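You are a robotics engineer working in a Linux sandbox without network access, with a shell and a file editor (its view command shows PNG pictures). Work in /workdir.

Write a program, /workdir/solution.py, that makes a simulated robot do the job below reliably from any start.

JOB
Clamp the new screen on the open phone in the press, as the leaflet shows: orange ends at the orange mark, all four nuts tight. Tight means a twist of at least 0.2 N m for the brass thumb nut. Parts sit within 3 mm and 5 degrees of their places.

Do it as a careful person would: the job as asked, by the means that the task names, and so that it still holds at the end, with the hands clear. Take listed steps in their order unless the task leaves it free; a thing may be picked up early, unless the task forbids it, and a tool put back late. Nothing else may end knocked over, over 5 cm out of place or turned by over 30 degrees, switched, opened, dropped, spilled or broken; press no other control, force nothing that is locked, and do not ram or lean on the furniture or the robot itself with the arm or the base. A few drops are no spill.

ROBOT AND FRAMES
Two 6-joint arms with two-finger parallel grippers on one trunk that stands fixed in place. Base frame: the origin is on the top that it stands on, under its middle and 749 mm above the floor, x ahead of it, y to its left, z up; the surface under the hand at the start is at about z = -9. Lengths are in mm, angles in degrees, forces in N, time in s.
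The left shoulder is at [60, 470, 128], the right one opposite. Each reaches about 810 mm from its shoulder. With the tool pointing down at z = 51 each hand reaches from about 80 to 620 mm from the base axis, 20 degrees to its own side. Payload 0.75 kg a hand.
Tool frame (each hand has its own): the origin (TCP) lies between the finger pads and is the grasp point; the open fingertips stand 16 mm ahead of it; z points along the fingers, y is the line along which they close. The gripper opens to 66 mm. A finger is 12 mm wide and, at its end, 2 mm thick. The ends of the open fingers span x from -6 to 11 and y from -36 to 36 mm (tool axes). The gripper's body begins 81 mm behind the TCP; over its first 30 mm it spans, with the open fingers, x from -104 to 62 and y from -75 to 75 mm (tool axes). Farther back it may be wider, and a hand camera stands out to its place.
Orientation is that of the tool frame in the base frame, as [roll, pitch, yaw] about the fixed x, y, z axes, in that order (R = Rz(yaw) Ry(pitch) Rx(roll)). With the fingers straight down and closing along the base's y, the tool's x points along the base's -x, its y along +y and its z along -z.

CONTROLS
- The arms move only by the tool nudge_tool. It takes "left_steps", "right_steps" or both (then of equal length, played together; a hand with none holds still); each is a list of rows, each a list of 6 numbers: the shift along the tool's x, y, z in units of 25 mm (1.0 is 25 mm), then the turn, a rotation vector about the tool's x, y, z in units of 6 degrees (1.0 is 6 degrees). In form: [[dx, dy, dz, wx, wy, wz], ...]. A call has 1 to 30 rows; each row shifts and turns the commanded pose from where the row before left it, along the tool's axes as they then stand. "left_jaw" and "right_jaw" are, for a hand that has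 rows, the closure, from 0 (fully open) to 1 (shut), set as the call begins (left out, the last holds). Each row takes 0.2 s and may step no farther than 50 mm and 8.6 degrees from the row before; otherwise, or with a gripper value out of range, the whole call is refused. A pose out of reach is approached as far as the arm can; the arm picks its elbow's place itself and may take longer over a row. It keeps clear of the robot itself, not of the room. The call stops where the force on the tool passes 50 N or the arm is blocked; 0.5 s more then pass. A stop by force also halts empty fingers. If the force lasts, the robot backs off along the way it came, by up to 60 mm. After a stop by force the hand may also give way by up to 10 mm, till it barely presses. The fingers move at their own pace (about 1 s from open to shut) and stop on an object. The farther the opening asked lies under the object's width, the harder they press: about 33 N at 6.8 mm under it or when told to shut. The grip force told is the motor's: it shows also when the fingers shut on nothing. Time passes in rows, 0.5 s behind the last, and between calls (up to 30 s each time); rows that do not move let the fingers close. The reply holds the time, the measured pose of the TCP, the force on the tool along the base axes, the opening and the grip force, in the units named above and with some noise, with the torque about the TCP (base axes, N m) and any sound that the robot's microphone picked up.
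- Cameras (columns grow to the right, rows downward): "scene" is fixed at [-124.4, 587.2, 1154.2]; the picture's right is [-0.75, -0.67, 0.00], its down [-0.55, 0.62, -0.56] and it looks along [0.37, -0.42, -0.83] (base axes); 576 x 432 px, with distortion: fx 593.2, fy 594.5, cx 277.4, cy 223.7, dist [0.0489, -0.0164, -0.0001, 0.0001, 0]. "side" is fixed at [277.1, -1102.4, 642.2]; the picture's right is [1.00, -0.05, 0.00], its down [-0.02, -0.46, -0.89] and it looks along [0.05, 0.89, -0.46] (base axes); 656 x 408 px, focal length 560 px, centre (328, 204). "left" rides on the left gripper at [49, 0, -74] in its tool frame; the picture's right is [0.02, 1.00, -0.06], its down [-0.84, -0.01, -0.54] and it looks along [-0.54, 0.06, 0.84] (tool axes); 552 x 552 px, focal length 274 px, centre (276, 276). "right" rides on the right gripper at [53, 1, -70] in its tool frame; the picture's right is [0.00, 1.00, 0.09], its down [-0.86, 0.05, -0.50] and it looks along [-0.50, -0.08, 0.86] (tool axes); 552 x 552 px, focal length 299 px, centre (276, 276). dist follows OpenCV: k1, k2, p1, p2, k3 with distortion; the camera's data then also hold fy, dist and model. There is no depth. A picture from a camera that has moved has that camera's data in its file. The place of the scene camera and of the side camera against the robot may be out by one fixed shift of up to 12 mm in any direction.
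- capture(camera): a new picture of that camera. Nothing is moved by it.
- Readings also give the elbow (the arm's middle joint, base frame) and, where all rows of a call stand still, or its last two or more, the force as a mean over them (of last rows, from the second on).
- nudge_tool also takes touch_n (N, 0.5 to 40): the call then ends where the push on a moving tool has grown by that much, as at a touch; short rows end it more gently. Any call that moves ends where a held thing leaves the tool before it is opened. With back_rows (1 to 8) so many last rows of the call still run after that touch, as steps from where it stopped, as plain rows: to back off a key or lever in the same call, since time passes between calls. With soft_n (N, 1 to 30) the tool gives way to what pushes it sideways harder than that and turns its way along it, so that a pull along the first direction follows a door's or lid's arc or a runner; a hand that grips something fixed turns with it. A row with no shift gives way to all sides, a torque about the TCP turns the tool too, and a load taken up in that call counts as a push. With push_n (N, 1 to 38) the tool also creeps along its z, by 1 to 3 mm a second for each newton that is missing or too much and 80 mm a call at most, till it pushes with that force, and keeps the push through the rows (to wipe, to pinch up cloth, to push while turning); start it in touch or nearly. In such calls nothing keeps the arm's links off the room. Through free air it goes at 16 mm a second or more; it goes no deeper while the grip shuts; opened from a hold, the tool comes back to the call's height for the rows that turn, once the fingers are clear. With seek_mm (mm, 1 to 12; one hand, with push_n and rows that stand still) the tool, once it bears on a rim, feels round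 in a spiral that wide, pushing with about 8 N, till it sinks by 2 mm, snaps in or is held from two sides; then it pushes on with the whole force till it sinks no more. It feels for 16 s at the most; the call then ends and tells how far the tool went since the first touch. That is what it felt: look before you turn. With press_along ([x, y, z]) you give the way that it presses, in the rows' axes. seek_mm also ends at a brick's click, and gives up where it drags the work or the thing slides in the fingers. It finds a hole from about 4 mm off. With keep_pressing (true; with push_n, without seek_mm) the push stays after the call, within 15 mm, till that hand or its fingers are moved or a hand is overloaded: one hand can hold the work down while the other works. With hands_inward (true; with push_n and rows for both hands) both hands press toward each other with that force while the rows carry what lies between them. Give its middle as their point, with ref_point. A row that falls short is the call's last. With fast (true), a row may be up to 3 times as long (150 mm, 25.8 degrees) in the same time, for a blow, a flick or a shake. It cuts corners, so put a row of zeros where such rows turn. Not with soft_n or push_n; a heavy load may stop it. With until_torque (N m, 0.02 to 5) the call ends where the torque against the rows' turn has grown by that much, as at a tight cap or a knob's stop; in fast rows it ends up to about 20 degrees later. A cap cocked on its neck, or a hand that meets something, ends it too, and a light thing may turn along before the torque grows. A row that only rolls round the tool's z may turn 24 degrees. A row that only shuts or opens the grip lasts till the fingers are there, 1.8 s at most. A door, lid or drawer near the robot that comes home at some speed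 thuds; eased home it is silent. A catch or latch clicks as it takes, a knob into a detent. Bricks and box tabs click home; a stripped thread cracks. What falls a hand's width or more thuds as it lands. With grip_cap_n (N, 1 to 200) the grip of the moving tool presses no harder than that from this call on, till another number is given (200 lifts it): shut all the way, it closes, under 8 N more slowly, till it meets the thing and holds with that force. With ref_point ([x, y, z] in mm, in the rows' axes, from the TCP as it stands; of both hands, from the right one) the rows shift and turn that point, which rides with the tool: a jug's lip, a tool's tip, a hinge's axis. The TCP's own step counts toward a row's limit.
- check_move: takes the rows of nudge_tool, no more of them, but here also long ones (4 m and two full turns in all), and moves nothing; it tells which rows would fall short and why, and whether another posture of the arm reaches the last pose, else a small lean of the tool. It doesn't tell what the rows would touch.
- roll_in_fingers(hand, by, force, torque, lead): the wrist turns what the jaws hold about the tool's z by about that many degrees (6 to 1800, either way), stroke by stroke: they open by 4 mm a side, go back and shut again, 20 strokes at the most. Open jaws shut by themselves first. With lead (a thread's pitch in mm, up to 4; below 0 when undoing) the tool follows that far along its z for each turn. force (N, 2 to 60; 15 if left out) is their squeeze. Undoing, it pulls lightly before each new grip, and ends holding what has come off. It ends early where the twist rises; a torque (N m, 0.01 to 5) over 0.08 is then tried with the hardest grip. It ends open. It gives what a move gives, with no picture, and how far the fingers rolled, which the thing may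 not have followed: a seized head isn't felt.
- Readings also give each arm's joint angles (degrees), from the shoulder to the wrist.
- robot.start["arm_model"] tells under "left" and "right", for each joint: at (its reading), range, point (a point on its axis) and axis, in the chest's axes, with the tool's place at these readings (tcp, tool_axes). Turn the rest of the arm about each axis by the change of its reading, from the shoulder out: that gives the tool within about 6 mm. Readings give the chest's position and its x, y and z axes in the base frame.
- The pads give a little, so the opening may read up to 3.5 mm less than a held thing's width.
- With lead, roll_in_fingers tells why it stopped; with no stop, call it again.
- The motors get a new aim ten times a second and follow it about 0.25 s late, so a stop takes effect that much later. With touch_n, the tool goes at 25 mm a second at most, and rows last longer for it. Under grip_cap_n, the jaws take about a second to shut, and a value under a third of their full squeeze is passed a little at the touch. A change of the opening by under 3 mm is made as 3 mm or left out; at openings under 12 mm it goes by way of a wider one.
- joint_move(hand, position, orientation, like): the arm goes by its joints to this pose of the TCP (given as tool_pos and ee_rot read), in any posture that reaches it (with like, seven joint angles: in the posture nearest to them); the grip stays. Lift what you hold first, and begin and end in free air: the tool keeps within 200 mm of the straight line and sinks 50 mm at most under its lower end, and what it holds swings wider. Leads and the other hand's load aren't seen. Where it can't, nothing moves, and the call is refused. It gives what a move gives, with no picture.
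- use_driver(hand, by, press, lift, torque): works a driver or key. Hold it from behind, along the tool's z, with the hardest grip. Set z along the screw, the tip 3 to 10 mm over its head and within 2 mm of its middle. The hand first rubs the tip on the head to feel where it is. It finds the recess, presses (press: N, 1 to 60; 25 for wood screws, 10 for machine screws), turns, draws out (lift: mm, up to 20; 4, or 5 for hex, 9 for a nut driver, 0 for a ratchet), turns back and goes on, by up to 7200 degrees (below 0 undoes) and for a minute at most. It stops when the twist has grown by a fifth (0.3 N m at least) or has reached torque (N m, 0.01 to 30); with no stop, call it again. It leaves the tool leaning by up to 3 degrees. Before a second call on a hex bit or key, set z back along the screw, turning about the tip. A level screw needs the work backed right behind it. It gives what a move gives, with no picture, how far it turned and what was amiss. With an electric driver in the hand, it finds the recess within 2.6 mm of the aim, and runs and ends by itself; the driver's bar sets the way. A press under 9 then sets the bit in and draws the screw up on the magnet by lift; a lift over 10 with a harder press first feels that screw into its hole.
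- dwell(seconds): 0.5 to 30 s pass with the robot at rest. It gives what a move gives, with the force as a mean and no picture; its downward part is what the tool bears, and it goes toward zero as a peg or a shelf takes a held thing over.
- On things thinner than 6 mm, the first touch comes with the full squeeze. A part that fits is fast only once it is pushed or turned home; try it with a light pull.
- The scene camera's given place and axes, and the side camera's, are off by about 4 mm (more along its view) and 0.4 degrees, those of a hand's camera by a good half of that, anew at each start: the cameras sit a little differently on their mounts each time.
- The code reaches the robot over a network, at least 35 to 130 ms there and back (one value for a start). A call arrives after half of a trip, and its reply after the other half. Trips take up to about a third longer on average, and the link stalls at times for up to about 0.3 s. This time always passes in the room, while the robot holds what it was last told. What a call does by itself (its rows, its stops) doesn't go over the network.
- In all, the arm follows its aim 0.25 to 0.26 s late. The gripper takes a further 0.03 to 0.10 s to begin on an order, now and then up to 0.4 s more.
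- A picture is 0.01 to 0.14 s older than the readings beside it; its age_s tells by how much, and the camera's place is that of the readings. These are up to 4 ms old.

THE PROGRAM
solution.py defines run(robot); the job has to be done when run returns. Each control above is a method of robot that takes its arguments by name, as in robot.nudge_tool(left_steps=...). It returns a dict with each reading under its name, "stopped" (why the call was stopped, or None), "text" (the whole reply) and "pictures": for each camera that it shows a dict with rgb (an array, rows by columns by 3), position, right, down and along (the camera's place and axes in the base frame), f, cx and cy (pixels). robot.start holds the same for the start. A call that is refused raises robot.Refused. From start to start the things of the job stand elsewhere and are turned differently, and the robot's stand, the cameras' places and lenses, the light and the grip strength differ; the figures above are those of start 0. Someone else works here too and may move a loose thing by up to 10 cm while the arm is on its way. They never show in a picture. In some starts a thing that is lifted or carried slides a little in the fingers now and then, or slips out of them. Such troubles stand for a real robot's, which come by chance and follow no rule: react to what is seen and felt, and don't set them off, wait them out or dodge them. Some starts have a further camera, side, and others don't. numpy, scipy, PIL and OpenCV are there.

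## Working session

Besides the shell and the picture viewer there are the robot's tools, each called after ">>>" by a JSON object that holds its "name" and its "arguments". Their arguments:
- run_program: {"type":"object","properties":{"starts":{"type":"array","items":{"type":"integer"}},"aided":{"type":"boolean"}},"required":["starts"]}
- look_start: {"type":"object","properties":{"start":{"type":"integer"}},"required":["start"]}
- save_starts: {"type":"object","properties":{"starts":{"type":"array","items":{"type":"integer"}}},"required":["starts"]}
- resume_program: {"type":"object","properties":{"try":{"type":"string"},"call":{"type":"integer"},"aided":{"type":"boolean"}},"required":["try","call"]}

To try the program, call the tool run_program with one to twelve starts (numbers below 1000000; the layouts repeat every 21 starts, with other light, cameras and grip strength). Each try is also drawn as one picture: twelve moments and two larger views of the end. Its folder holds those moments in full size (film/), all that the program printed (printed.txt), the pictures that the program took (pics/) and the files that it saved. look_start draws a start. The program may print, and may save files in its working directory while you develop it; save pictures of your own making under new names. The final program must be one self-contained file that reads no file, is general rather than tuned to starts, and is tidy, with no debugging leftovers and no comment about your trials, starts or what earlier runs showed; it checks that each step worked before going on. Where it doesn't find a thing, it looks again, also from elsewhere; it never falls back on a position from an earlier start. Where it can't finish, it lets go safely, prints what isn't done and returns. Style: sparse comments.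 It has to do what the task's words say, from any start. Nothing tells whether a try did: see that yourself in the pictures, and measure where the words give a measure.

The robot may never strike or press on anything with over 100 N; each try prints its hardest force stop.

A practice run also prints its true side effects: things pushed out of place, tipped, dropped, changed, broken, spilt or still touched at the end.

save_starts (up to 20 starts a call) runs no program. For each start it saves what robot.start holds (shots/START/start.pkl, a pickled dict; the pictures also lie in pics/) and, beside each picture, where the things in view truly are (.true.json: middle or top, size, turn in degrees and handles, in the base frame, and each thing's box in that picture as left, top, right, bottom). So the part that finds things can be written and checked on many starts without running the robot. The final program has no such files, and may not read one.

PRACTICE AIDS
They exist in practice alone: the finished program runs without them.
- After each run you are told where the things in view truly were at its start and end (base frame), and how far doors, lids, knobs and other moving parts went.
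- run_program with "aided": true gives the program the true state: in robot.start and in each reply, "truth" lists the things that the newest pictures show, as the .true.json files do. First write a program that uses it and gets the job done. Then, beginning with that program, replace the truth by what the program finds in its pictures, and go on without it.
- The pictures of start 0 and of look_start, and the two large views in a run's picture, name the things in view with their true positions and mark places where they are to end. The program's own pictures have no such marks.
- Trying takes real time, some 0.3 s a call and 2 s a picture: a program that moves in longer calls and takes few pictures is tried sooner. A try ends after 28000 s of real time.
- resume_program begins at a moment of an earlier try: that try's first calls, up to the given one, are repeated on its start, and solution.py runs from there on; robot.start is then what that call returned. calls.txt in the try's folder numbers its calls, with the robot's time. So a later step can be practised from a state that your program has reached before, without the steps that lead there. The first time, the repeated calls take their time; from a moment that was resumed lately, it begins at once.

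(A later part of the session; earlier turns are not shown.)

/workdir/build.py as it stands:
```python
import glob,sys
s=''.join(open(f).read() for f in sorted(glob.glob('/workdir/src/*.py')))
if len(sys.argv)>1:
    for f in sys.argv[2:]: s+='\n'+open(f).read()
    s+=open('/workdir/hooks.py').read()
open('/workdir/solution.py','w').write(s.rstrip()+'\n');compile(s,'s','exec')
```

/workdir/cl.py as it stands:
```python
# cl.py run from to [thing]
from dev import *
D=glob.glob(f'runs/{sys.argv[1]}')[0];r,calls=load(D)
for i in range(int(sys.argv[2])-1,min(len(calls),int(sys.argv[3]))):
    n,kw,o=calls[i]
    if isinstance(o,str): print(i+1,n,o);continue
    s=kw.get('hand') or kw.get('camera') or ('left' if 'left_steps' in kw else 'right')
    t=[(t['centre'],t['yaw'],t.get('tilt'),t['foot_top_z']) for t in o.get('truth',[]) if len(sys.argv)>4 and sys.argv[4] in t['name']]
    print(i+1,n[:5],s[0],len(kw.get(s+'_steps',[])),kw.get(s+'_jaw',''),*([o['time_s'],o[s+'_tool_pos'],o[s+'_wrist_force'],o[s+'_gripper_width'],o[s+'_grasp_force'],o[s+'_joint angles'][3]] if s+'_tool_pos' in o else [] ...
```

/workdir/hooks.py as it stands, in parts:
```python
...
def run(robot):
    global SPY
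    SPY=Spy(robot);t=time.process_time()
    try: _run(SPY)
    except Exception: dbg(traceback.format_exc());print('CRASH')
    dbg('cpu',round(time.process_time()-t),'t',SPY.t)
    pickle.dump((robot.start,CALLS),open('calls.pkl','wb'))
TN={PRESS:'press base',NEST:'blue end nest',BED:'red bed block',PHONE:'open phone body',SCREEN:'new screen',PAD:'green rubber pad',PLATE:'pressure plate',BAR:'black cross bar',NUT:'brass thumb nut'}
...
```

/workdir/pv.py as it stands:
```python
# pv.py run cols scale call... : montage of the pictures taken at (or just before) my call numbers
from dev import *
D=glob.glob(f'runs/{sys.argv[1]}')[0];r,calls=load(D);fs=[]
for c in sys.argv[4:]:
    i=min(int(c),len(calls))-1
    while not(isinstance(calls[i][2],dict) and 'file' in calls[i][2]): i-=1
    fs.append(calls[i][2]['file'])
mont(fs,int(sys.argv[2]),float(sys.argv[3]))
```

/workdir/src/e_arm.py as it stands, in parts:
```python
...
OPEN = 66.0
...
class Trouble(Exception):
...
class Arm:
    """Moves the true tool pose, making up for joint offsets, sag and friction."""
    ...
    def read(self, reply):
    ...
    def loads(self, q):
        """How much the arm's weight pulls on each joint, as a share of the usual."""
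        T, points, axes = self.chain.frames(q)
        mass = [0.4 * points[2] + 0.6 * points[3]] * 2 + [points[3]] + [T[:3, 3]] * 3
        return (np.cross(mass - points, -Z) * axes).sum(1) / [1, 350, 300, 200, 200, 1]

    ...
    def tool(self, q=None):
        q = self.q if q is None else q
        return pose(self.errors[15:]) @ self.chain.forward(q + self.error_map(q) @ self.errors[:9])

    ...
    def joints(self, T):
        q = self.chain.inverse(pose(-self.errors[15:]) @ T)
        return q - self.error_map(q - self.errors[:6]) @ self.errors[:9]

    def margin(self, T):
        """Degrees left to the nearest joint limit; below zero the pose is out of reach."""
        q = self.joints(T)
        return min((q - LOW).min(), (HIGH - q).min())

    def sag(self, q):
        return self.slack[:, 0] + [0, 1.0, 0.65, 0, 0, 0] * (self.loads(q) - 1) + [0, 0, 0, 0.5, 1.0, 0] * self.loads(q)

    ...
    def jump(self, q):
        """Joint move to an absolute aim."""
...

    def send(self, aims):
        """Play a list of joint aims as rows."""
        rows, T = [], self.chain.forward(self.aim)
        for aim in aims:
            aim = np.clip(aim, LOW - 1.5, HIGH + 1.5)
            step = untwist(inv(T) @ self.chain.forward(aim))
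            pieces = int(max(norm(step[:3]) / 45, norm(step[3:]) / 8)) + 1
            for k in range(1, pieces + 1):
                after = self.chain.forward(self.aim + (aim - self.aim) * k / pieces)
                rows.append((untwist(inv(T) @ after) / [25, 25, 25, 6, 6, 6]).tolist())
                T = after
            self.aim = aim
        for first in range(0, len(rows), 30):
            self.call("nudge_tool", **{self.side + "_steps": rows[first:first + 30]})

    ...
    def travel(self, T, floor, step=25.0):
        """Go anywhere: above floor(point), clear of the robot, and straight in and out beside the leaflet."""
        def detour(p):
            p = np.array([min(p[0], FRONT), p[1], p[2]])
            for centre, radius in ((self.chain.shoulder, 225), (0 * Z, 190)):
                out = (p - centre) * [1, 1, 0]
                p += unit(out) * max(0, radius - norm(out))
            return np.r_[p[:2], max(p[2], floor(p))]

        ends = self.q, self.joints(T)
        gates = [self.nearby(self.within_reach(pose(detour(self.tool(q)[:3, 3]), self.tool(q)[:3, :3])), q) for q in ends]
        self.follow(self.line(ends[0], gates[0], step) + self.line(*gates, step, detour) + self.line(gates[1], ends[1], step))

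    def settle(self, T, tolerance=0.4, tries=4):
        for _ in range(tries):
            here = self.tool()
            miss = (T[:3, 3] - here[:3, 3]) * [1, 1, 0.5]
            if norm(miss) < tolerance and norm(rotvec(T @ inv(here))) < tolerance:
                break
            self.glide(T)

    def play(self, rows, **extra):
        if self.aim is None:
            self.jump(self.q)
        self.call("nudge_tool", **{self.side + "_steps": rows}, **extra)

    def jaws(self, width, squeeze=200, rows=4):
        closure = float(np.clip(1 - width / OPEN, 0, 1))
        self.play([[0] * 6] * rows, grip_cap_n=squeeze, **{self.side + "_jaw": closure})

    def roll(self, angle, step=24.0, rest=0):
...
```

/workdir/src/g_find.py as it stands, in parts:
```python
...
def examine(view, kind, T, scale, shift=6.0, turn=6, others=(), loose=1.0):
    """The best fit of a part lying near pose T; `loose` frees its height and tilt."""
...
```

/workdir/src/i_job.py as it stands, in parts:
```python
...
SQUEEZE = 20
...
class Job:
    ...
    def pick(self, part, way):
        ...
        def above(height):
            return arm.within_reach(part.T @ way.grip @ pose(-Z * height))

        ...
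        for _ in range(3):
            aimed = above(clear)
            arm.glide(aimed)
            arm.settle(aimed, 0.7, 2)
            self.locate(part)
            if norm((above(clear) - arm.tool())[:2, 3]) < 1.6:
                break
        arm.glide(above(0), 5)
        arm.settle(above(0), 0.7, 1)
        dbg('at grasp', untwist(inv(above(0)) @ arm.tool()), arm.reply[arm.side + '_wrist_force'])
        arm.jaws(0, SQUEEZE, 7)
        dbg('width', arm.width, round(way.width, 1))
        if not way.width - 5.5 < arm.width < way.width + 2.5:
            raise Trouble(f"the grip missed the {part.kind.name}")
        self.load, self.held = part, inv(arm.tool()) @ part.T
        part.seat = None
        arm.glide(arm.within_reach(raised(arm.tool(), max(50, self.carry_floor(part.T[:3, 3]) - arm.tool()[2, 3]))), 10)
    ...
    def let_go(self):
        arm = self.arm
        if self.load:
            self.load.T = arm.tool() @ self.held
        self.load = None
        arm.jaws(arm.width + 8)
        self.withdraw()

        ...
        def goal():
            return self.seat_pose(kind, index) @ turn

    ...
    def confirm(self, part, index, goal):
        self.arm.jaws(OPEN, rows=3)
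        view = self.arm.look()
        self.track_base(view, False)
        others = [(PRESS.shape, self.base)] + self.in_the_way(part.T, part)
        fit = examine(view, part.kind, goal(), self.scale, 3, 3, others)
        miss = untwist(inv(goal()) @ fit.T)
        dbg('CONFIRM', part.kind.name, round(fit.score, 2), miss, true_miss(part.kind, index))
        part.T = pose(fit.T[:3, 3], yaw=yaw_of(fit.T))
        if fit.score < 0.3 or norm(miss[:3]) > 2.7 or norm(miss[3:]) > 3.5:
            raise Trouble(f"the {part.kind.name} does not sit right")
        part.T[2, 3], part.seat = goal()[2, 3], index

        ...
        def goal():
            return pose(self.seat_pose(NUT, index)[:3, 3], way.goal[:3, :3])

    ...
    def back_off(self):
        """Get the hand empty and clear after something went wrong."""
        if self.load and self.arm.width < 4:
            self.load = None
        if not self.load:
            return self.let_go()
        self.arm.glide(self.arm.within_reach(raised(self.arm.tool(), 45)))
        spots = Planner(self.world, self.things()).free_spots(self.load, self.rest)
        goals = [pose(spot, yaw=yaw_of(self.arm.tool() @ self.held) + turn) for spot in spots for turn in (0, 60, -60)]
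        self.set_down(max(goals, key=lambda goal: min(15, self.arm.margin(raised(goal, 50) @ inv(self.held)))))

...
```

View /workdir/v/a.png

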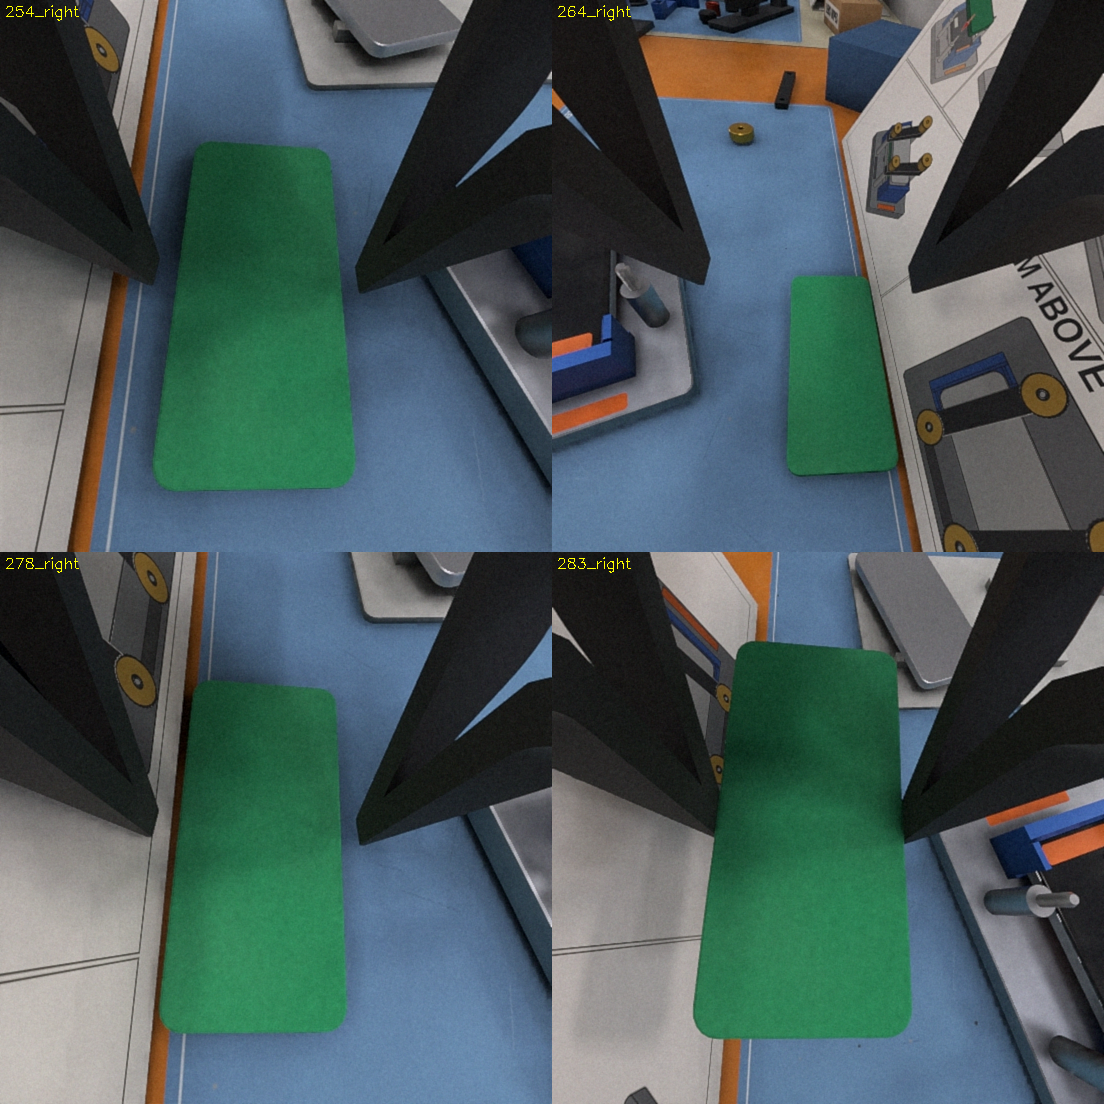

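```bash
cd /workdir && python3 - <<'E'
s=open('src/e_arm.py').read()
s=s.replace("def send(self, aims):","def send(self, aims, **extra):").replace('''rows[first:first + 30]})''','''rows[first:first + 30]}, **extra)''')
s=s.replace('''        closure = float(np.clip(1 - width / OPEN, 0, 1))
        self.play([[0] * 6] * rows, grip_cap_n=squeeze, **{self.side + "_jaw": closure})
''','''        """Move the fingers, with the joints eased so that the hand stays where it is."""
        if self.aim is None:
            self.jump(self.q)
        closure = float(np.clip(1 - width / OPEN, 0, 1))
        self.send([self.q - self.sag(self.q)] * rows, grip_cap_n=squeeze, **{self.side + "_jaw": closure})
''')
s=s.replace('''        ends = self.q, self.joints(T)
''','''        if self.margin(T) < -1:
            raise Trouble(f"the {self.side} arm does not reach that far")
        ends = self.q, self.joints(T)
''')
open('src/e_arm.py','w').write(s)
s=open('src/i_job.py').read()
s=s.replace('''        if self.load and self.arm.width < 4:
''','''        if self.load:
            self.arm.jaws(0, SQUEEZE, 7)
        if self.arm.width < 2:
''')
s=s.replace("arm.settle(above(0), 0.7, 1)","arm.settle(above(0), 0.9, 4)")
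s=s.replace("fit = examine(view, part.kind, goal(), self.scale, 3, 3, others)","fit = examine(view, part.kind, goal(), self.scale, 3, 3, others, 0.4)")
open('src/i_job.py','w').write(s)
s=open('hooks.py').read()
s=s.replace("pickle.dump((robot.start,CALLS),open('calls.pkl','wb'))","pickle.dump((robot.start,CALLS),open('calls.pkl','wb'));pickle.dump(MOVES,open('moves.pkl','wb'))")
s+='''MOVES=[];_follow=Arm.follow
def follow(s,path,**kw):
    m=dict(side=s.side,start=s.q,aim0=s.aim,target=path[-1],prev=path[-2] if len(path)>1 else s.q,n=len(path),slack=s.slack.copy(),kw=kw,loads=s.loads(path[-1]),sag=s.sag(path[-1]))
    _follow(s,path,**kw);m.update(aim=s.aim,q=s.q,call=len(CALLS),err=(s.tool()-s.tool(path[-1]))[:3,3]);MOVES.append(m)
Arm.follow=follow
'''
open('hooks.py','w').write(s)
E
python3 build.py dev
```

```text
(no output)
```

>>> {"name": "run_program", "arguments": {"starts": [1,2,3,4,5,6,8,10,12,13,14,18], "aided": true}}

```text
start 1: the program ran to its end; ended at 570 s after 350 calls; force stops 0; side effects: press plate is still touched; picture: runs/017_start1/film.png
truly, at the start (base frame, mm): press base middle [293.0, 77.0, 25.0], turned 93.0 degrees; blue end nest middle [183.0, -7.0, 8.0], turned -144.0 degrees; blue end nest middle [28.0, 316.0, 8.0], turned -161.0 degrees; red bed block middle [122.0, 88.0, -2.0], turned -69.0 degrees; open phone body middle [259.0, -181.0, 9.0], turned -90.0 degrees; new screen middle [342.0, -173.0, 7.0], turned 106.0 degrees; green rubber pad middle [417.0, 55.0, -2.0], turned -73.0 degrees; pressure plate middle [441.0, -162.0, 9.0], turned 115.0 degrees; black cross bar middle [252.0, 252.0, -2.0], turned -70.0 degrees; black cross bar middle [266.0, 438.0, -2.0], turned 32.0 degrees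; brass thumb nut middle [205.0, 290.0, 1.0], turned 82.0 degrees; brass thumb nut middle [89.0, 340.0, 1.0], turned 159.0 degrees; brass thumb nut middle [358.0, 288.0, 1.0], turned 173.0 degrees; brass thumb nut middle [175.0, 377.0, 1.0], turned -23.0 degrees; green main board middle [401.0, -454.0, 7.0], turned -67.0 degrees; brown link board middle [326.0, -439.0, 5.0], turned -67.0 degrees
truly, at the end (base frame, mm): press base middle [293.0, 77.0, 25.0], turned 93.0 degrees; blue end nest middle [291.0, 135.0, 22.0], turned 93.0 degrees; blue end nest middle [296.0, 19.0, 22.0], turned -87.0 degrees; red bed block middle [294.0, 78.0, 11.0], turned -87.0 degrees; open phone body middle [293.0, 78.0, 19.0], turned 93.0 degrees; new screen middle [293.0, 77.0, 23.0], turned 93.0 degrees; green rubber pad middle [303.0, 90.0, 36.0], turned 94.0 degrees; pressure plate middle [299.0, -468.0, 214.0], turned 1.0 degrees; black cross bar middle [252.0, 252.0, -2.0], turned -70.0 degrees; black cross bar middle [266.0, 438.0, -2.0], turned 32.0 degrees; brass thumb nut middle [205.0, 290.0, 1.0], turned 82.0 degrees; brass thumb nut middle [89.0, 340.0, 1.0], turned 159.0 degrees; brass thumb nut middle [358.0, 288.0, 1.0], turned 173.0 degrees; brass thumb nut middle [175.0, 377.0, 1.0], turned -23.0 degrees; white sim reader middle [295.0, -494.0, 6.0], turned -67.0 degrees; brown link board middle [326.0, -439.0, 5.0], turned -67.0 degrees
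Not done: the right arm does not reach that far

start 2: the program ran to its end; ended at 474 s after 279 calls; force stops 0; side effects: press pad is still touched; picture: runs/017_start2/film.png
truly, at the start (base frame, mm): press base middle [293.0, -19.0, 30.0], turned -97.0 degrees; blue end nest middle [429.0, 95.0, 12.0], turned -42.0 degrees; blue end nest middle [135.0, 58.0, 12.0], turned -101.0 degrees; red bed block middle [167.0, -40.0, 1.0], turned 106.0 degrees; open phone body middle [395.0, -260.0, 11.0], turned -97.0 degrees; new screen middle [309.0, -224.0, 9.0], turned 70.0 degrees; green rubber pad middle [429.0, -25.0, 1.0], turned -86.0 degrees; pressure plate middle [223.0, -199.0, 11.0], turned 73.0 degrees; black cross bar middle [312.0, 171.0, 1.0], turned 77.0 degrees; black cross bar middle [225.0, 306.0, 1.0], turned 176.0 degrees; brass thumb nut middle [83.0, 165.0, 4.0], turned 9.0 degrees; brass thumb nut middle [164.0, 178.0, 4.0], turned 24.0 degrees; brass thumb nut middle [136.0, 126.0, 4.0], turned 137.0 degrees; brass thumb nut middle [334.0, 230.0, 4.0], turned 131.0 degrees; leaflet middle [588.0, -30.0, 135.0], turned -91.0 degrees; ribbed rest middle [308.0, -227.0, 2.0], turned -105.0 degrees
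truly, at the end (base frame, mm): press base middle [293.0, -19.0, 30.0], turned -97.0 degrees; blue end nest middle [301.0, 45.0, 27.0], turned 83.0 degrees; blue end nest middle [285.0, -83.0, 27.0], turned -97.0 degrees; red bed block middle [292.0, -19.0, 16.0], turned 83.0 degrees; open phone body middle [293.0, -19.0, 24.0], turned -97.0 degrees; new screen middle [293.0, -20.0, 29.0], turned -97.0 degrees; green rubber pad middle [301.0, -472.0, 231.0], turned 179.0 degrees; pressure plate middle [223.0, -199.0, 11.0], turned 73.0 degrees; black cross bar middle [312.0, 171.0, 1.0], turned 77.0 degrees; black cross bar middle [225.0, 306.0, 1.0], turned 176.0 degrees; brass thumb nut middle [83.0, 165.0, 4.0], turned 9.0 degrees; brass thumb nut middle [164.0, 178.0, 4.0], turned 24.0 degrees; brass thumb nut middle [136.0, 126.0, 4.0], turned 137.0 degrees; brass thumb nut middle [334.0, 230.0, 4.0], turned 131.0 degrees; brown link board middle [276.0, -447.0, 8.0], turned -97.0 degrees; green main board middle [341.0, -496.0, 9.0], turned -97.0 degrees
Not done: the right arm does not reach that far

start 3: the program ran to its end; ended at 418 s after 240 calls; force stops 5, the hardest at 61 N; side effects: none; picture: runs/017_start3/film.png
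truly, at the start (base frame, mm): press base middle [343.0, 36.0, 26.0], turned -88.0 degrees; blue end nest middle [653.0, 293.0, 10.0], turned -77.0 degrees; blue end nest middle [356.0, 302.0, 10.0], turned -7.0 degrees; red bed block middle [444.0, 340.0, -1.0], turned 157.0 degrees; open phone body middle [272.0, -231.0, 10.0], turned 100.0 degrees; new screen middle [359.0, -204.0, 8.0], turned -92.0 degrees; green rubber pad middle [483.0, 20.0, -1.0], turned -91.0 degrees; pressure plate middle [441.0, -184.0, 10.0], turned 88.0 degrees; black cross bar middle [218.0, -27.0, 0.0], turned -8.0 degrees; black cross bar middle [234.0, 399.0, 0.0], turned 6.0 degrees; brass thumb nut middle [251.0, 200.0, 2.0], turned -85.0 degrees; brass thumb nut middle [199.0, 210.0, 2.0], turned -67.0 degrees; brass thumb nut middle [293.0, 267.0, 2.0], turned 82.0 degrees; brass thumb nut middle [452.0, 278.0, 2.0], turned -136.0 degrees; ribbed rest middle [357.0, -207.0, 1.0], turned -76.0 degrees; leaflet middle [639.0, 25.0, 132.0], turned -90.0 degrees
truly, at the end (base frame, mm): press base middle [343.0, 36.0, 26.0], turned -88.0 degrees; blue end nest middle [335.0, -75.0, 8.0], turned 95.0 degrees; blue end nest middle [342.0, 93.0, 23.0], turned 92.0 degrees; red bed block middle [344.0, 36.0, 13.0], turned 91.0 degrees; open phone body middle [272.0, -231.0, 10.0], turned 100.0 degrees; new screen middle [359.0, -204.0, 8.0], turned -92.0 degrees; green rubber pad middle [483.0, 20.0, -1.0], turned -91.0 degrees; pressure plate middle [441.0, -184.0, 10.0], turned 88.0 degrees; black cross bar middle [218.0, -27.0, 0.0], turned -8.0 degrees; black cross bar middle [234.0, 399.0, 0.0], turned 6.0 degrees; brass thumb nut middle [251.0, 200.0, 2.0], turned -85.0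 degrees; brass thumb nut middle [199.0, 210.0, 2.0], turned -67.0 degrees; brass thumb nut middle [293.0, 267.0, 2.0], turned 82.0 degrees; brass thumb nut middle [452.0, 278.0, 2.0], turned -136.0 degrees; green main board middle [337.0, -487.0, 8.0], turned -83.0 degrees; brown link board middle [265.0, -448.0, 7.0], turned -83.0 degrees
Not done: the left arm stopped (stopped in row 6 (left hand): the held thing left the tool; the commanded pose is now the measured one)

start 4: the program ran to its end; ended at 1943 s after 1168 calls; force stops 0; side effects: none; picture: runs/017_start4/film.png
truly, at the start (base frame, mm): press base middle [244.0, 12.0, 27.0], turned -77.0 degrees; blue end nest middle [492.0, 246.0, 11.0], turned -73.0 degrees; blue end nest middle [388.0, 412.0, 11.0], turned 5.0 degrees; red bed block middle [343.0, 130.0, 1.0], turned 38.0 degrees; open phone body middle [443.0, -220.0, 11.0], turned -64.0 degrees; new screen middle [348.0, -212.0, 9.0], turned 82.0 degrees; green rubber pad middle [488.0, 6.0, 1.0], turned -97.0 degrees; pressure plate middle [256.0, -210.0, 11.0], turned -75.0 degrees; black cross bar middle [397.0, -28.0, 2.0], turned -164.0 degrees; black cross bar middle [552.0, 322.0, 2.0], turned 122.0 degrees; brass thumb nut middle [280.0, 163.0, 4.0], turned -68.0 degrees; brass thumb nut middle [209.0, 219.0, 4.0], turned 27.0 degrees; brass thumb nut middle [355.0, 303.0, 4.0], turned 160.0 degrees; brass thumb nut middle [308.0, 331.0, 4.0], turned -17.0 degrees; ribbed rest middle [350.0, -213.0, 3.0], turned -91.0 degrees; leaflet middle [630.0, -18.0, 123.0], turned -96.0 degrees
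truly, at the end (base frame, mm): press base middle [244.0, 13.0, 27.0], turned -77.0 degrees; blue end nest middle [257.0, -41.0, 24.0], turned -76.0 degrees; blue end nest middle [231.0, 68.0, 24.0], turned 103.0 degrees; red bed block middle [245.0, 13.0, 14.0], turned 103.0 degrees; open phone body middle [245.0, 14.0, 21.0], turned -76.0 degrees; new screen middle [244.0, 13.0, 26.0], turned -77.0 degrees; green rubber pad middle [244.0, 15.0, 31.0], turned -77.0 degrees; pressure plate middle [245.0, 14.0, 38.0], turned -77.0 degrees; black cross bar middle [236.0, 49.0, 45.0], turned 104.0 degrees; black cross bar middle [252.0, -22.0, 45.0], turned -77.0 degrees; brass thumb nut middle [278.0, 58.0, 56.0], turned 64.0 degrees; brass thumb nut middle [295.0, -11.0, 56.0], turned 65.0 degrees; brass thumb nut middle [192.0, 38.0, 56.0], turned 151.0 degrees; brass thumb nut middle [209.0, -32.0, 56.0], turned 150.0 degrees; brown link board middle [287.0, -452.0, 10.0], turned -71.0 degrees; white sim reader middle [247.0, -506.0, 11.0], turned -71.0 degrees
Not done: the left arm stopped (stopped in row 6 (left hand): the held thing left the tool; the commanded pose is now the measured one)

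start 5: the program ran to its end; ended at 1726 s after 1011 calls; force stops 0; side effects: none; picture: runs/017_start5/film.png
truly, at the start (base frame, mm): press base middle [235.0, 20.0, 23.0], turned 13.0 degrees; blue end nest middle [276.0, 169.0, 6.0], turned -60.0 degrees; blue end nest middle [431.0, 215.0, 6.0], turned 56.0 degrees; red bed block middle [468.0, 352.0, -5.0], turned 97.0 degrees; open phone body middle [316.0, -234.0, 6.0], turned 103.0 degrees; new screen middle [389.0, -196.0, 4.0], turned -77.0 degrees; green rubber pad middle [468.0, -3.0, -5.0], turned -68.0 degrees; pressure plate middle [474.0, -164.0, 6.0], turned -65.0 degrees; black cross bar middle [314.0, 454.0, -5.0], turned 16.0 degrees; black cross bar middle [162.0, 182.0, -5.0], turned 19.0 degrees; brass thumb nut middle [81.0, 298.0, -2.0], turned -80.0 degrees; brass thumb nut middle [151.0, 318.0, -2.0], turned -52.0 degrees; brass thumb nut middle [267.0, 232.0, -2.0], turned -111.0 degrees; brass thumb nut middle [303.0, 278.0, -2.0], turned 74.0 degrees; green main board middle [424.0, -475.0, 4.0], turned -70.0 degrees; brown link board middle [343.0, -453.0, 2.0], turned -70.0 degrees
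truly, at the end (base frame, mm): press base middle [242.0, 17.0, 23.0], turned 11.0 degrees; blue end nest middle [182.0, 5.0, 20.0], turned -169.0 degrees; blue end nest middle [303.0, 29.0, 20.0], turned 11.0 degrees; red bed block middle [242.0, 17.0, 9.0], turned -169.0 degrees; open phone body middle [242.0, 17.0, 17.0], turned 11.0 degrees; new screen middle [243.0, 17.0, 22.0], turned 11.0 degrees; green rubber pad middle [242.0, 18.0, 27.0], turned 11.0 degrees; pressure plate middle [241.0, 18.0, 35.0], turned -169.0 degrees; black cross bar middle [281.0, 25.0, 43.0], turned -169.0 degrees; black cross bar middle [204.0, 9.0, 43.0], turned 12.0 degrees; brass thumb nut middle [277.0, 70.0, 69.0], turned -40.0 degrees; brass thumb nut middle [224.0, 143.0, -2.0], turned -100.0 degrees; brass thumb nut middle [272.0, 72.0, 55.0], turned 35.0 degrees; brass thumb nut middle [290.0, -23.0, 55.0], turned -48.0 degrees; white sim reader middle [306.0, -512.0, 3.0], turned -70.0 degrees; brown link board middle [343.0, -453.0, 2.0], turned -70.0 degrees
Not done: the nut is not on its stud

start 6: the program ran to its end; ended at 616 s after 308 calls; force stops 0; side effects: none; picture: runs/017_start6/film.png
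truly, at the start (base frame, mm): press base middle [290.0, -45.0, 22.0], turned -88.0 degrees; blue end nest middle [62.0, 233.0, 5.0], turned 19.0 degrees; blue end nest middle [388.0, 216.0, 5.0], turned -162.0 degrees; red bed block middle [379.0, 335.0, -6.0], turned 51.0 degrees; open phone body middle [362.0, -242.0, 5.0], turned 108.0 degrees; new screen middle [256.0, -245.0, 3.0], turned -95.0 degrees; green rubber pad middle [423.0, -44.0, -6.0], turned -94.0 degrees; pressure plate middle [156.0, -233.0, 5.0], turned 96.0 degrees; black cross bar middle [141.0, -8.0, -5.0], turned -152.0 degrees; black cross bar middle [348.0, 104.0, -5.0], turned 112.0 degrees; brass thumb nut middle [225.0, 137.0, -3.0], turned -47.0 degrees; brass thumb nut middle [206.0, 248.0, -3.0], turned 112.0 degrees; brass thumb nut middle [327.0, 163.0, -3.0], turned -175.0 degrees; brass thumb nut middle [285.0, 301.0, -3.0], turned -90.0 degrees; ribbed rest middle [252.0, -241.0, -4.0], turned -93.0 degrees; frame glue carton middle [584.0, 320.0, 60.0], turned -30.0 degrees
truly, at the end (base frame, mm): press base middle [290.0, -45.0, 22.0], turned -88.0 degrees; blue end nest middle [288.0, 15.0, 19.0], turned 92.0 degrees; blue end nest middle [293.0, -105.0, 19.0], turned -88.0 degrees; red bed block middle [291.0, -46.0, 8.0], turned -88.0 degrees; open phone body middle [291.0, -45.0, 16.0], turned -88.0 degrees; new screen middle [298.0, -60.0, 30.0], turned -93.0 degrees; green rubber pad middle [423.0, -44.0, -6.0], turned -94.0 degrees; pressure plate middle [156.0, -233.0, 5.0], turned 96.0 degrees; black cross bar middle [141.0, -8.0, -5.0], turned -152.0 degrees; black cross bar middle [348.0, 104.0, -5.0], turned 112.0 degrees; brass thumb nut middle [225.0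, 137.0, -3.0], turned -47.0 degrees; brass thumb nut middle [206.0, 248.0, -3.0], turned 112.0 degrees; brass thumb nut middle [327.0, 163.0, -3.0], turned -175.0 degrees; brass thumb nut middle [285.0, 301.0, -3.0], turned -90.0 degrees; white phone battery middle [315.0, -462.0, 4.0], turned -85.0 degrees; brown link board middle [256.0, -502.0, 1.0], turned -85.0 degrees
Not done: a screen was not found

start 8: the program ran to its end; ended at 771 s after 402 calls; force stops 0; side effects: none; picture: runs/017_start8/film.png
truly, at the start (base frame, mm): press base middle [280.0, 91.0, 25.0], turned -81.0 degrees; blue end nest middle [351.0, 365.0, 8.0], turned -29.0 degrees; blue end nest middle [439.0, 348.0, 8.0], turned -131.0 degrees; red bed block middle [406.0, 258.0, -2.0], turned -120.0 degrees; open phone body middle [237.0, -162.0, 8.0], turned -88.0 degrees; new screen middle [325.0, -176.0, 5.0], turned 82.0 degrees; green rubber pad middle [403.0, 69.0, -2.0], turned -96.0 degrees; pressure plate middle [423.0, -182.0, 7.0], turned -96.0 degrees; black cross bar middle [132.0, -11.0, -2.0], turned -41.0 degrees; black cross bar middle [36.0, 296.0, -2.0], turned -119.0 degrees; brass thumb nut middle [228.0, 319.0, 1.0], turned -72.0 degrees; brass thumb nut middle [173.0, 353.0, 1.0], turned -76.0 degrees; brass thumb nut middle [205.0, 249.0, 1.0], turned -155.0 degrees; brass thumb nut middle [236.0, 418.0, 1.0], turned 21.0 degrees; green main board middle [375.0, -453.0, 8.0], turned -95.0 degrees; phone frame middle [455.0, -415.0, 11.0], turned -95.0 degrees
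truly, at the end (base frame, mm): press base middle [280.0, 91.0, 25.0], turned -81.0 degrees; blue end nest middle [271.0, 149.0, 22.0], turned 99.0 degrees; blue end nest middle [290.0, 33.0, 22.0], turned -81.0 degrees; red bed block middle [280.0, 91.0, 11.0], turned 100.0 degrees; open phone body middle [281.0, 91.0, 19.0], turned -81.0 degrees; new screen middle [281.0, 90.0, 24.0], turned -81.0 degrees; green rubber pad middle [288.0, 71.0, 35.0], turned 90.0 degrees; pressure plate middle [423.0, -182.0, 7.0], turned -96.0 degrees; black cross bar middle [132.0, -11.0, -2.0], turned -41.0 degrees; black cross bar middle [36.0, 296.0, -2.0], turned -119.0 degrees; brass thumb nut middle [228.0, 319.0, 1.0], turned -72.0 degrees; brass thumb nut middle [173.0, 353.0, 1.0], turned -76.0 degrees; brass thumb nut middle [205.0, 249.0, 1.0], turned -155.0 degrees; brass thumb nut middle [236.0, 418.0, 1.0], turned 21.0 degrees; white sim reader middle [256.0, -437.0, 7.0], turned -95.0 degrees; brown link board middle [313.0, -402.0, 6.0], turned -95.0 degrees
Not done: a pad was not found

start 10: the program ran to its end; ended at 637 s after 291 calls; force stops 0; side effects: none; picture: runs/017_start10/film.png
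truly, at the start (base frame, mm): press base middle [369.0, -19.0, 33.0], turned -95.0 degrees; blue end nest middle [263.0, 168.0, 15.0], turned -81.0 degrees; blue end nest middle [539.0, 241.0, 15.0], turned -168.0 degrees; red bed block middle [434.0, 342.0, 3.0], turned 85.0 degrees; open phone body middle [242.0, -192.0, 13.0], turned 77.0 degrees; new screen middle [339.0, -213.0, 11.0], turned 83.0 degrees; green rubber pad middle [482.0, -45.0, 3.0], turned -95.0 degrees; pressure plate middle [436.0, -222.0, 13.0], turned -98.0 degrees; black cross bar middle [237.0, -1.0, 4.0], turned -176.0 degrees; black cross bar middle [395.0, 131.0, 4.0], turned 98.0 degrees; brass thumb nut middle [127.0, 241.0, 7.0], turned 162.0 degrees; brass thumb nut middle [265.0, 281.0, 7.0], turned -3.0 degrees; brass thumb nut middle [384.0, 261.0, 7.0], turned -125.0 degrees; brass thumb nut middle [455.0, 214.0, 7.0], turned 24.0 degrees; ribbed rest middle [337.0, -208.0, 4.0], turned -97.0 degrees; frame glue carton middle [613.0, 385.0, 45.0], turned -31.0 degrees
truly, at the end (base frame, mm): press base middle [369.0, -19.0, 33.0], turned -95.0 degrees; blue end nest middle [364.0, -82.0, 30.0], turned -95.0 degrees; blue end nest middle [375.0, 44.0, 30.0], turned 85.0 degrees; red bed block middle [369.0, -18.0, 18.0], turned -95.0 degrees; open phone body middle [242.0, -192.0, 13.0], turned 77.0 degrees; new screen middle [339.0, -213.0, 11.0], turned 83.0 degrees; green rubber pad middle [482.0, -45.0, 3.0], turned -95.0 degrees; pressure plate middle [436.0, -222.0, 13.0], turned -98.0 degrees; black cross bar middle [237.0, -1.0, 4.0], turned -176.0 degrees; black cross bar middle [395.0, 131.0, 4.0], turned 98.0 degrees; brass thumb nut middle [127.0, 241.0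, 7.0], turned 162.0 degrees; brass thumb nut middle [265.0, 281.0, 7.0], turned -3.0 degrees; brass thumb nut middle [384.0, 261.0, 7.0], turned -125.0 degrees; brass thumb nut middle [455.0, 214.0, 7.0], turned 24.0 degrees; brown link board middle [290.0, -440.0, 10.0], turned -79.0 degrees; green main board middle [364.0, -474.0, 11.0], turned -79.0 degrees
Not done: a phone was not found

start 12: the program ran to its end; ended at 1369 s after 767 calls; force stops 0; side effects: none; picture: runs/017_start12/film.png
truly, at the start (base frame, mm): press base middle [178.0, -32.0, 26.0], turned -72.0 degrees; blue end nest middle [312.0, -35.0, 8.0], turned -69.0 degrees; blue end nest middle [391.0, 354.0, 8.0], turned -170.0 degrees; red bed block middle [223.0, 160.0, -4.0], turned -1.0 degrees; open phone body middle [434.0, -217.0, 8.0], turned 104.0 degrees; new screen middle [353.0, -229.0, 5.0], turned -77.0 degrees; green rubber pad middle [415.0, 6.0, -4.0], turned -99.0 degrees; pressure plate middle [272.0, -255.0, 7.0], turned 92.0 degrees; black cross bar middle [99.0, 319.0, -3.0], turned -23.0 degrees; black cross bar middle [109.0, 132.0, -3.0], turned -88.0 degrees; brass thumb nut middle [343.0, 133.0, 0.0], turned 58.0 degrees; brass thumb nut middle [244.0, 359.0, 0.0], turned -172.0 degrees; brass thumb nut middle [295.0, 213.0, 0.0], turned 64.0 degrees; brass thumb nut middle [288.0, 272.0, 0.0], turned -111.0 degrees; ribbed rest middle [350.0, -229.0, -2.0], turned -69.0 degrees; leaflet middle [579.0, 12.0, 123.0], turned -89.0 degrees
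truly, at the end (base frame, mm): press base middle [178.0, -31.0, 26.0], turned -72.0 degrees; blue end nest middle [197.0, -91.0, 23.0], turned -72.0 degrees; blue end nest middle [159.0, 29.0, 23.0], turned 108.0 degrees; red bed block middle [178.0, -32.0, 11.0], turned -73.0 degrees; open phone body middle [178.0, -30.0, 19.0], turned -72.0 degrees; new screen middle [177.0, -30.0, 24.0], turned -72.0 degrees; green rubber pad middle [178.0, -32.0, 30.0], turned 108.0 degrees; pressure plate middle [178.0, -30.0, 37.0], turned -73.0 degrees; black cross bar middle [165.0, 7.0, 46.0], turned 108.0 degrees; black cross bar middle [190.0, -69.0, 46.0], turned 108.0 degrees; brass thumb nut middle [238.0, -55.0, 58.0], turned 51.0 degrees; brass thumb nut middle [118.0, -8.0, 58.0], turned 26.0 degrees; brass thumb nut middle [213.0, 22.0, 58.0], turned -160.0 degrees; brass thumb nut middle [143.0, -85.0, 58.0], turned -172.0 degrees; brown link board middle [310.0, -445.0, 5.0], turned -66.0 degrees; white sim reader middle [274.0, -503.0, 6.0], turned -66.0 degrees

start 13: the program ran to its end; ended at 1542 s after 902 calls; force stops 0; side effects: none; picture: runs/017_start13/film.png
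truly, at the start (base frame, mm): press base middle [256.0, 83.0, 30.0], turned 169.0 degrees; blue end nest middle [318.0, -96.0, 12.0], turned -115.0 degrees; blue end nest middle [520.0, 182.0, 12.0], turned 6.0 degrees; red bed block middle [516.0, 328.0, 1.0], turned -158.0 degrees; open phone body middle [465.0, -226.0, 12.0], turned -74.0 degrees; new screen middle [360.0, -243.0, 9.0], turned 96.0 degrees; green rubber pad middle [444.0, -64.0, 1.0], turned -127.0 degrees; pressure plate middle [263.0, -254.0, 11.0], turned 76.0 degrees; black cross bar middle [416.0, 111.0, 2.0], turned 152.0 degrees; black cross bar middle [321.0, 386.0, 2.0], turned -100.0 degrees; brass thumb nut middle [238.0, 194.0, 4.0], turned 128.0 degrees; brass thumb nut middle [322.0, 340.0, 4.0], turned -154.0 degrees; brass thumb nut middle [391.0, 256.0, 4.0], turned 63.0 degrees; brass thumb nut middle [458.0, 362.0, 4.0], turned -141.0 degrees; ribbed rest middle [357.0, -247.0, 3.0], turned -88.0 degrees; leaflet middle [645.0, -7.0, 131.0], turned -99.0 degrees
truly, at the end (base frame, mm): press base middle [256.0, 83.0, 30.0], turned 169.0 degrees; blue end nest middle [195.0, 96.0, 27.0], turned 169.0 degrees; blue end nest middle [317.0, 71.0, 27.0], turned -11.0 degrees; red bed block middle [255.0, 84.0, 16.0], turned -11.0 degrees; open phone body middle [255.0, 83.0, 24.0], turned 169.0 degrees; new screen middle [256.0, 83.0, 28.0], turned 169.0 degrees; green rubber pad middle [257.0, 83.0, 34.0], turned 169.0 degrees; pressure plate middle [254.0, 85.0, 41.0], turned 169.0 degrees; black cross bar middle [217.0, 91.0, 50.0], turned 169.0 degrees; black cross bar middle [294.0, 76.0, 50.0], turned -11.0 degrees; brass thumb nut middle [285.0, 28.0, 62.0], turned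 92.0 degrees; brass thumb nut middle [207.0, 43.0, 62.0], turned -90.0 degrees; brass thumb nut middle [304.0, 124.0, 62.0], turned -115.0 degrees; brass thumb nut middle [226.0, 139.0, 62.0], turned -131.0 degrees; brown link board middle [284.0, -431.0, 8.0], turned -90.0 degrees; green main board middle [353.0, -474.0, 10.0], turned -90.0 degrees

start 14: the program ran to its end; ended at 641 s after 366 calls; force stops 0; side effects: none; picture: runs/017_start14/film.png
truly, at the start (base frame, mm): press base middle [334.0, 92.0, 26.0], turned -94.0 degrees; blue end nest middle [441.0, 352.0, 7.0], turned -172.0 degrees; blue end nest middle [252.0, 208.0, 7.0], turned 138.0 degrees; red bed block middle [396.0, 254.0, -4.0], turned -143.0 degrees; open phone body middle [469.0, -176.0, 7.0], turned -82.0 degrees; new screen middle [370.0, -187.0, 4.0], turned -94.0 degrees; green rubber pad middle [463.0, 73.0, -4.0], turned -83.0 degrees; pressure plate middle [275.0, -181.0, 6.0], turned -85.0 degrees; black cross bar middle [128.0, 117.0, -4.0], turned -143.0 degrees; black cross bar middle [178.0, -4.0, -4.0], turned -94.0 degrees; brass thumb nut middle [101.0, 248.0, -1.0], turned -173.0 degrees; brass thumb nut middle [101.0, 348.0, -1.0], turned -163.0 degrees; brass thumb nut middle [357.0, 300.0, -1.0], turned 132.0 degrees; brass thumb nut middle [265.0, 379.0, -1.0], turned -107.0 degrees; ribbed rest middle [369.0, -190.0, -3.0], turned -98.0 degrees; leaflet middle [613.0, 59.0, 121.0], turned -87.0 degrees
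truly, at the end (base frame, mm): press base middle [334.0, 92.0, 26.0], turned -94.0 degrees; blue end nest middle [330.0, 28.0, 22.0], turned -94.0 degrees; blue end nest middle [339.0, 157.0, 22.0], turned 86.0 degrees; red bed block middle [335.0, 92.0, 11.0], turned 86.0 degrees; open phone body middle [334.0, 93.0, 19.0], turned -94.0 degrees; new screen middle [335.0, 93.0, 24.0], turned -94.0 degrees; green rubber pad middle [334.0, 92.0, 30.0], turned 86.0 degrees; pressure plate middle [275.0, -181.0, 6.0], turned -85.0 degrees; black cross bar middle [128.0, 117.0, -4.0], turned -143.0 degrees; black cross bar middle [178.0, -4.0, -4.0], turned -94.0 degrees; brass thumb nut middle [101.0, 248.0, -1.0], turned -173.0 degrees; brass thumb nut middle [101.0, 348.0, -1.0], turned -163.0 degrees; brass thumb nut middle [357.0, 300.0, -1.0], turned 132.0 degrees; white sim reader middle [265.0, -468.0, 4.0], turned -93.0 degrees; brown link board middle [325.0, -423.0, 3.0], turned -90.0 degrees; silver shield can middle [269.0, -384.0, 4.0], turned -93.0 degrees
Not done: the grip missed the plate

start 18: the program ran to its end; ended at 609 s after 294 calls; force stops 0; side effects: none; picture: runs/017_start18/film.png
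truly, at the start (base frame, mm): press base middle [377.0, -42.0, 32.0], turned -84.0 degrees; blue end nest middle [437.0, 163.0, 14.0], turned 124.0 degrees; blue end nest middle [443.0, 291.0, 14.0], turned 168.0 degrees; red bed block middle [203.0, 81.0, 3.0], turned -139.0 degrees; open phone body middle [476.0, -248.0, 14.0], turned -83.0 degrees; new screen middle [364.0, -255.0, 11.0], turned 97.0 degrees; green rubber pad middle [488.0, -1.0, 3.0], turned -84.0 degrees; pressure plate middle [283.0, -269.0, 13.0], turned 93.0 degrees; black cross bar middle [201.0, 361.0, 4.0], turned 96.0 degrees; black cross bar middle [174.0, -91.0, 4.0], turned -94.0 degrees; brass thumb nut middle [304.0, 99.0, 7.0], turned -44.0 degrees; brass thumb nut middle [117.0, 176.0, 7.0], turned 9.0 degrees; brass thumb nut middle [297.0, 173.0, 7.0], turned 156.0 degrees; brass thumb nut middle [391.0, 356.0, 7.0], turned -55.0 degrees; ribbed rest middle [368.0, -257.0, 5.0], turned -83.0 degrees; leaflet middle [644.0, -4.0, 135.0], turned -87.0 degrees
truly, at the end (base frame, mm): press base middle [377.0, -42.0, 32.0], turned -84.0 degrees; blue end nest middle [385.0, -104.0, 29.0], turned -84.0 degrees; blue end nest middle [371.0, 19.0, 29.0], turned 96.0 degrees; red bed block middle [378.0, -42.0, 18.0], turned 97.0 degrees; open phone body middle [398.0, -151.0, 32.0], turned -84.0 degrees; new screen middle [367.0, -288.0, 11.0], turned 85.0 degrees; green rubber pad middle [488.0, -1.0, 3.0], turned -84.0 degrees; pressure plate middle [283.0, -269.0, 13.0], turned 93.0 degrees; black cross bar middle [201.0, 361.0, 4.0], turned 96.0 degrees; black cross bar middle [174.0, -91.0, 4.0], turned -94.0 degrees; brass thumb nut middle [304.0, 99.0, 7.0], turned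 -44.0 degrees; brass thumb nut middle [117.0, 176.0, 7.0], turned 9.0 degrees; brass thumb nut middle [297.0, 173.0, 7.0], turned 156.0 degrees; brass thumb nut middle [391.0, 356.0, 7.0], turned -55.0 degrees; silver shield can middle [316.0, -440.0, 12.0], turned -92.0 degrees; white sim reader middle [314.0, -518.0, 12.0], turned -92.0 degrees
Not done: a phone was not found
```

```bash
cd /workdir
for d in runs/017_start*; do echo "## $d"; grep -E 'MOVE|TROUBLE' $d/out.txt | sed -E 's/=== MOVE ([a-z]+) .*\] ([0-9N]+)[a-z]* ([lr])[a-z]+ (\(.*\)).*/\1\2\3/; s/TROUBLE the (left|right) arm stopped \(stopped in row ([0-9]+) \((left|right) hand\): the held thing left.*/**SLIP(\2)/; s/TROUBLE the /!/' | cut -c1-60 | tr '\n' ' '; echo; done
```

```text
## runs/017_start1
[54] bed0l [84] nest0l [114] nest1l [143] phone0r [180] screen0r [216] pad0l [283] plate0r [347] !plate does not go into its seat 
## runs/017_start10
[54] bed0l [83] nest1l [110] nestNl [130] nest0r [162] TROUBLE a phone was not found [193] TROUBLE a phone was not found [224] TROUBLE a phone was not found [257] TROUBLE a phone was not found [288] TROUBLE a phone was not found 
## runs/017_start12
[54] bed0l [84] nest0r [110] nest1l [139] phone0r [169] screen0r [202] pad0l [235] plate0r [266] bar1l [298] bar0l [329] nut1l [432] nut3l [546] nut2l [664] nut0l 
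## runs/017_start13
[54] bed0l [84] nest1l [114] nest0r [120] !nest has been moved [122] nest0l [127] !nest has been moved [129] nest0l [158] phoneNr [179] phone0l [217] screen0r [251] padNr [269] pad0l [303] plate0r [368] bar0l [403] bar1l [436] nut0l [544] nut1l [666] nut3l [680] **SLIP(7) [684] nut2l [786] nut3l 
## runs/017_start14
[54] bed0l [83] nest0l [111] nest1l [137] phone0r [159] !grip missed the phone [161] phone0r [194] screen0r [228] pad0l [262] TROUBLE a plate was not found [293] plate0r [297] !plate is not where it was [329] plate0r [340] !plate has been moved [342] plate0r [345] !plate has been moved [347] plate0r [362] !grip missed the plate 
## runs/017_start18
[54] bed0r [90] nest1l [119] nestNl [140] nest0r [169] phone0r [190] **SLIP(14) [194] phone0r [198] !phone is not where it was [229] TROUBLE a phone was not found [260] TROUBLE a phone was not found [291] TROUBLE a phone was not found 
## runs/017_start2
[54] bed0r [83] nest1l [118] nest0r [149] phone0r [180] screen0r [209] pad0r [275] !right arm stopped (out of reach) 
## runs/017_start3
[54] bed0l [87] nest1l [118] nest0l [138] !left arm stopped (stopped in row 14 (left hand): the  [141] nest0l [149] !left arm stopped (stopped in row 5 (left hand): the f [152] nest0l [168] !left arm stopped (stopped in row 5 (left hand): the f [171] nest0l [179] !left arm stopped (stopped in row 4 (left hand): the f [182] nest0l [201] !left arm stopped (stopped in row 6 (left hand): the f [204] nest0l [235] **SLIP(6) 
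## runs/017_start4
[54] bed0l [115] !bed does not go into its seat [123] bed0l [157] nest1l [185] nest0l [215] phone0r [248] screen0r [281] pad0r [311] plate0r [314] !plate has been moved [316] plate0r [344] bar0r [380] bar1l [419] nut1l [535] **SLIP(3) [538] nut1l [599] !nut does not go onto its stud [607] nut2l [744] nut0l [847] nut3l [1058] **SLIP(4) [1061] nut3r [1076] **SLIP(7) [1080] nut1l [1100] **SLIP(6) [1104] nut3r [1123] **SLIP(6) [1127] nut1l [1146] **SLIP(6) [1150] nut1l [1163] **SLIP(6) 
## runs/017_start5
[54] bed0l [80] nest1l [109] nest0l [138] phone0r [171] screen0r [204] pad0l [218] **SLIP(5) [222] pad0l [238] **SLIP(4) [242] pad0l [279] !press base is not where it was [316] pad0l [347] plate0r [380] bar0l [413] bar1l [447] nut2l [475] !nut is not on its stud [477] nut3l [599] **SLIP(7) [602] nut1r [606] !nut is not where it was [639] nut2l [757] nut3l [817] !nut does not go onto its stud [825] nut3l [883] !nut does not go onto its stud [891] nut3l [926] **SLIP(10) [930] nut3l [933] !nut is not where it was [964] nut1r [1007] !nut is not on its stud 
## runs/017_start6
[54] bed0l [83] nest1l [108] nestNl [126] nest0r [158] phone0r [190] screen0r [204] **SLIP(15) [208] screen0r [212] !screen is not where it was [243] TROUBLE a screen was not found [274] TROUBLE a screen was not found [305] TROUBLE a screen was not found 
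## runs/017_start8
[54] bed0l [90] nest0l [119] nest1l [150] phone0r [186] screen0r [222] pad0l [296] !pad does not sit right [298] pad0l [304] !pad is not where it was [335] TROUBLE a pad was not found [366] TROUBLE a pad was not found [399] TROUBLE a pad was not found 
```

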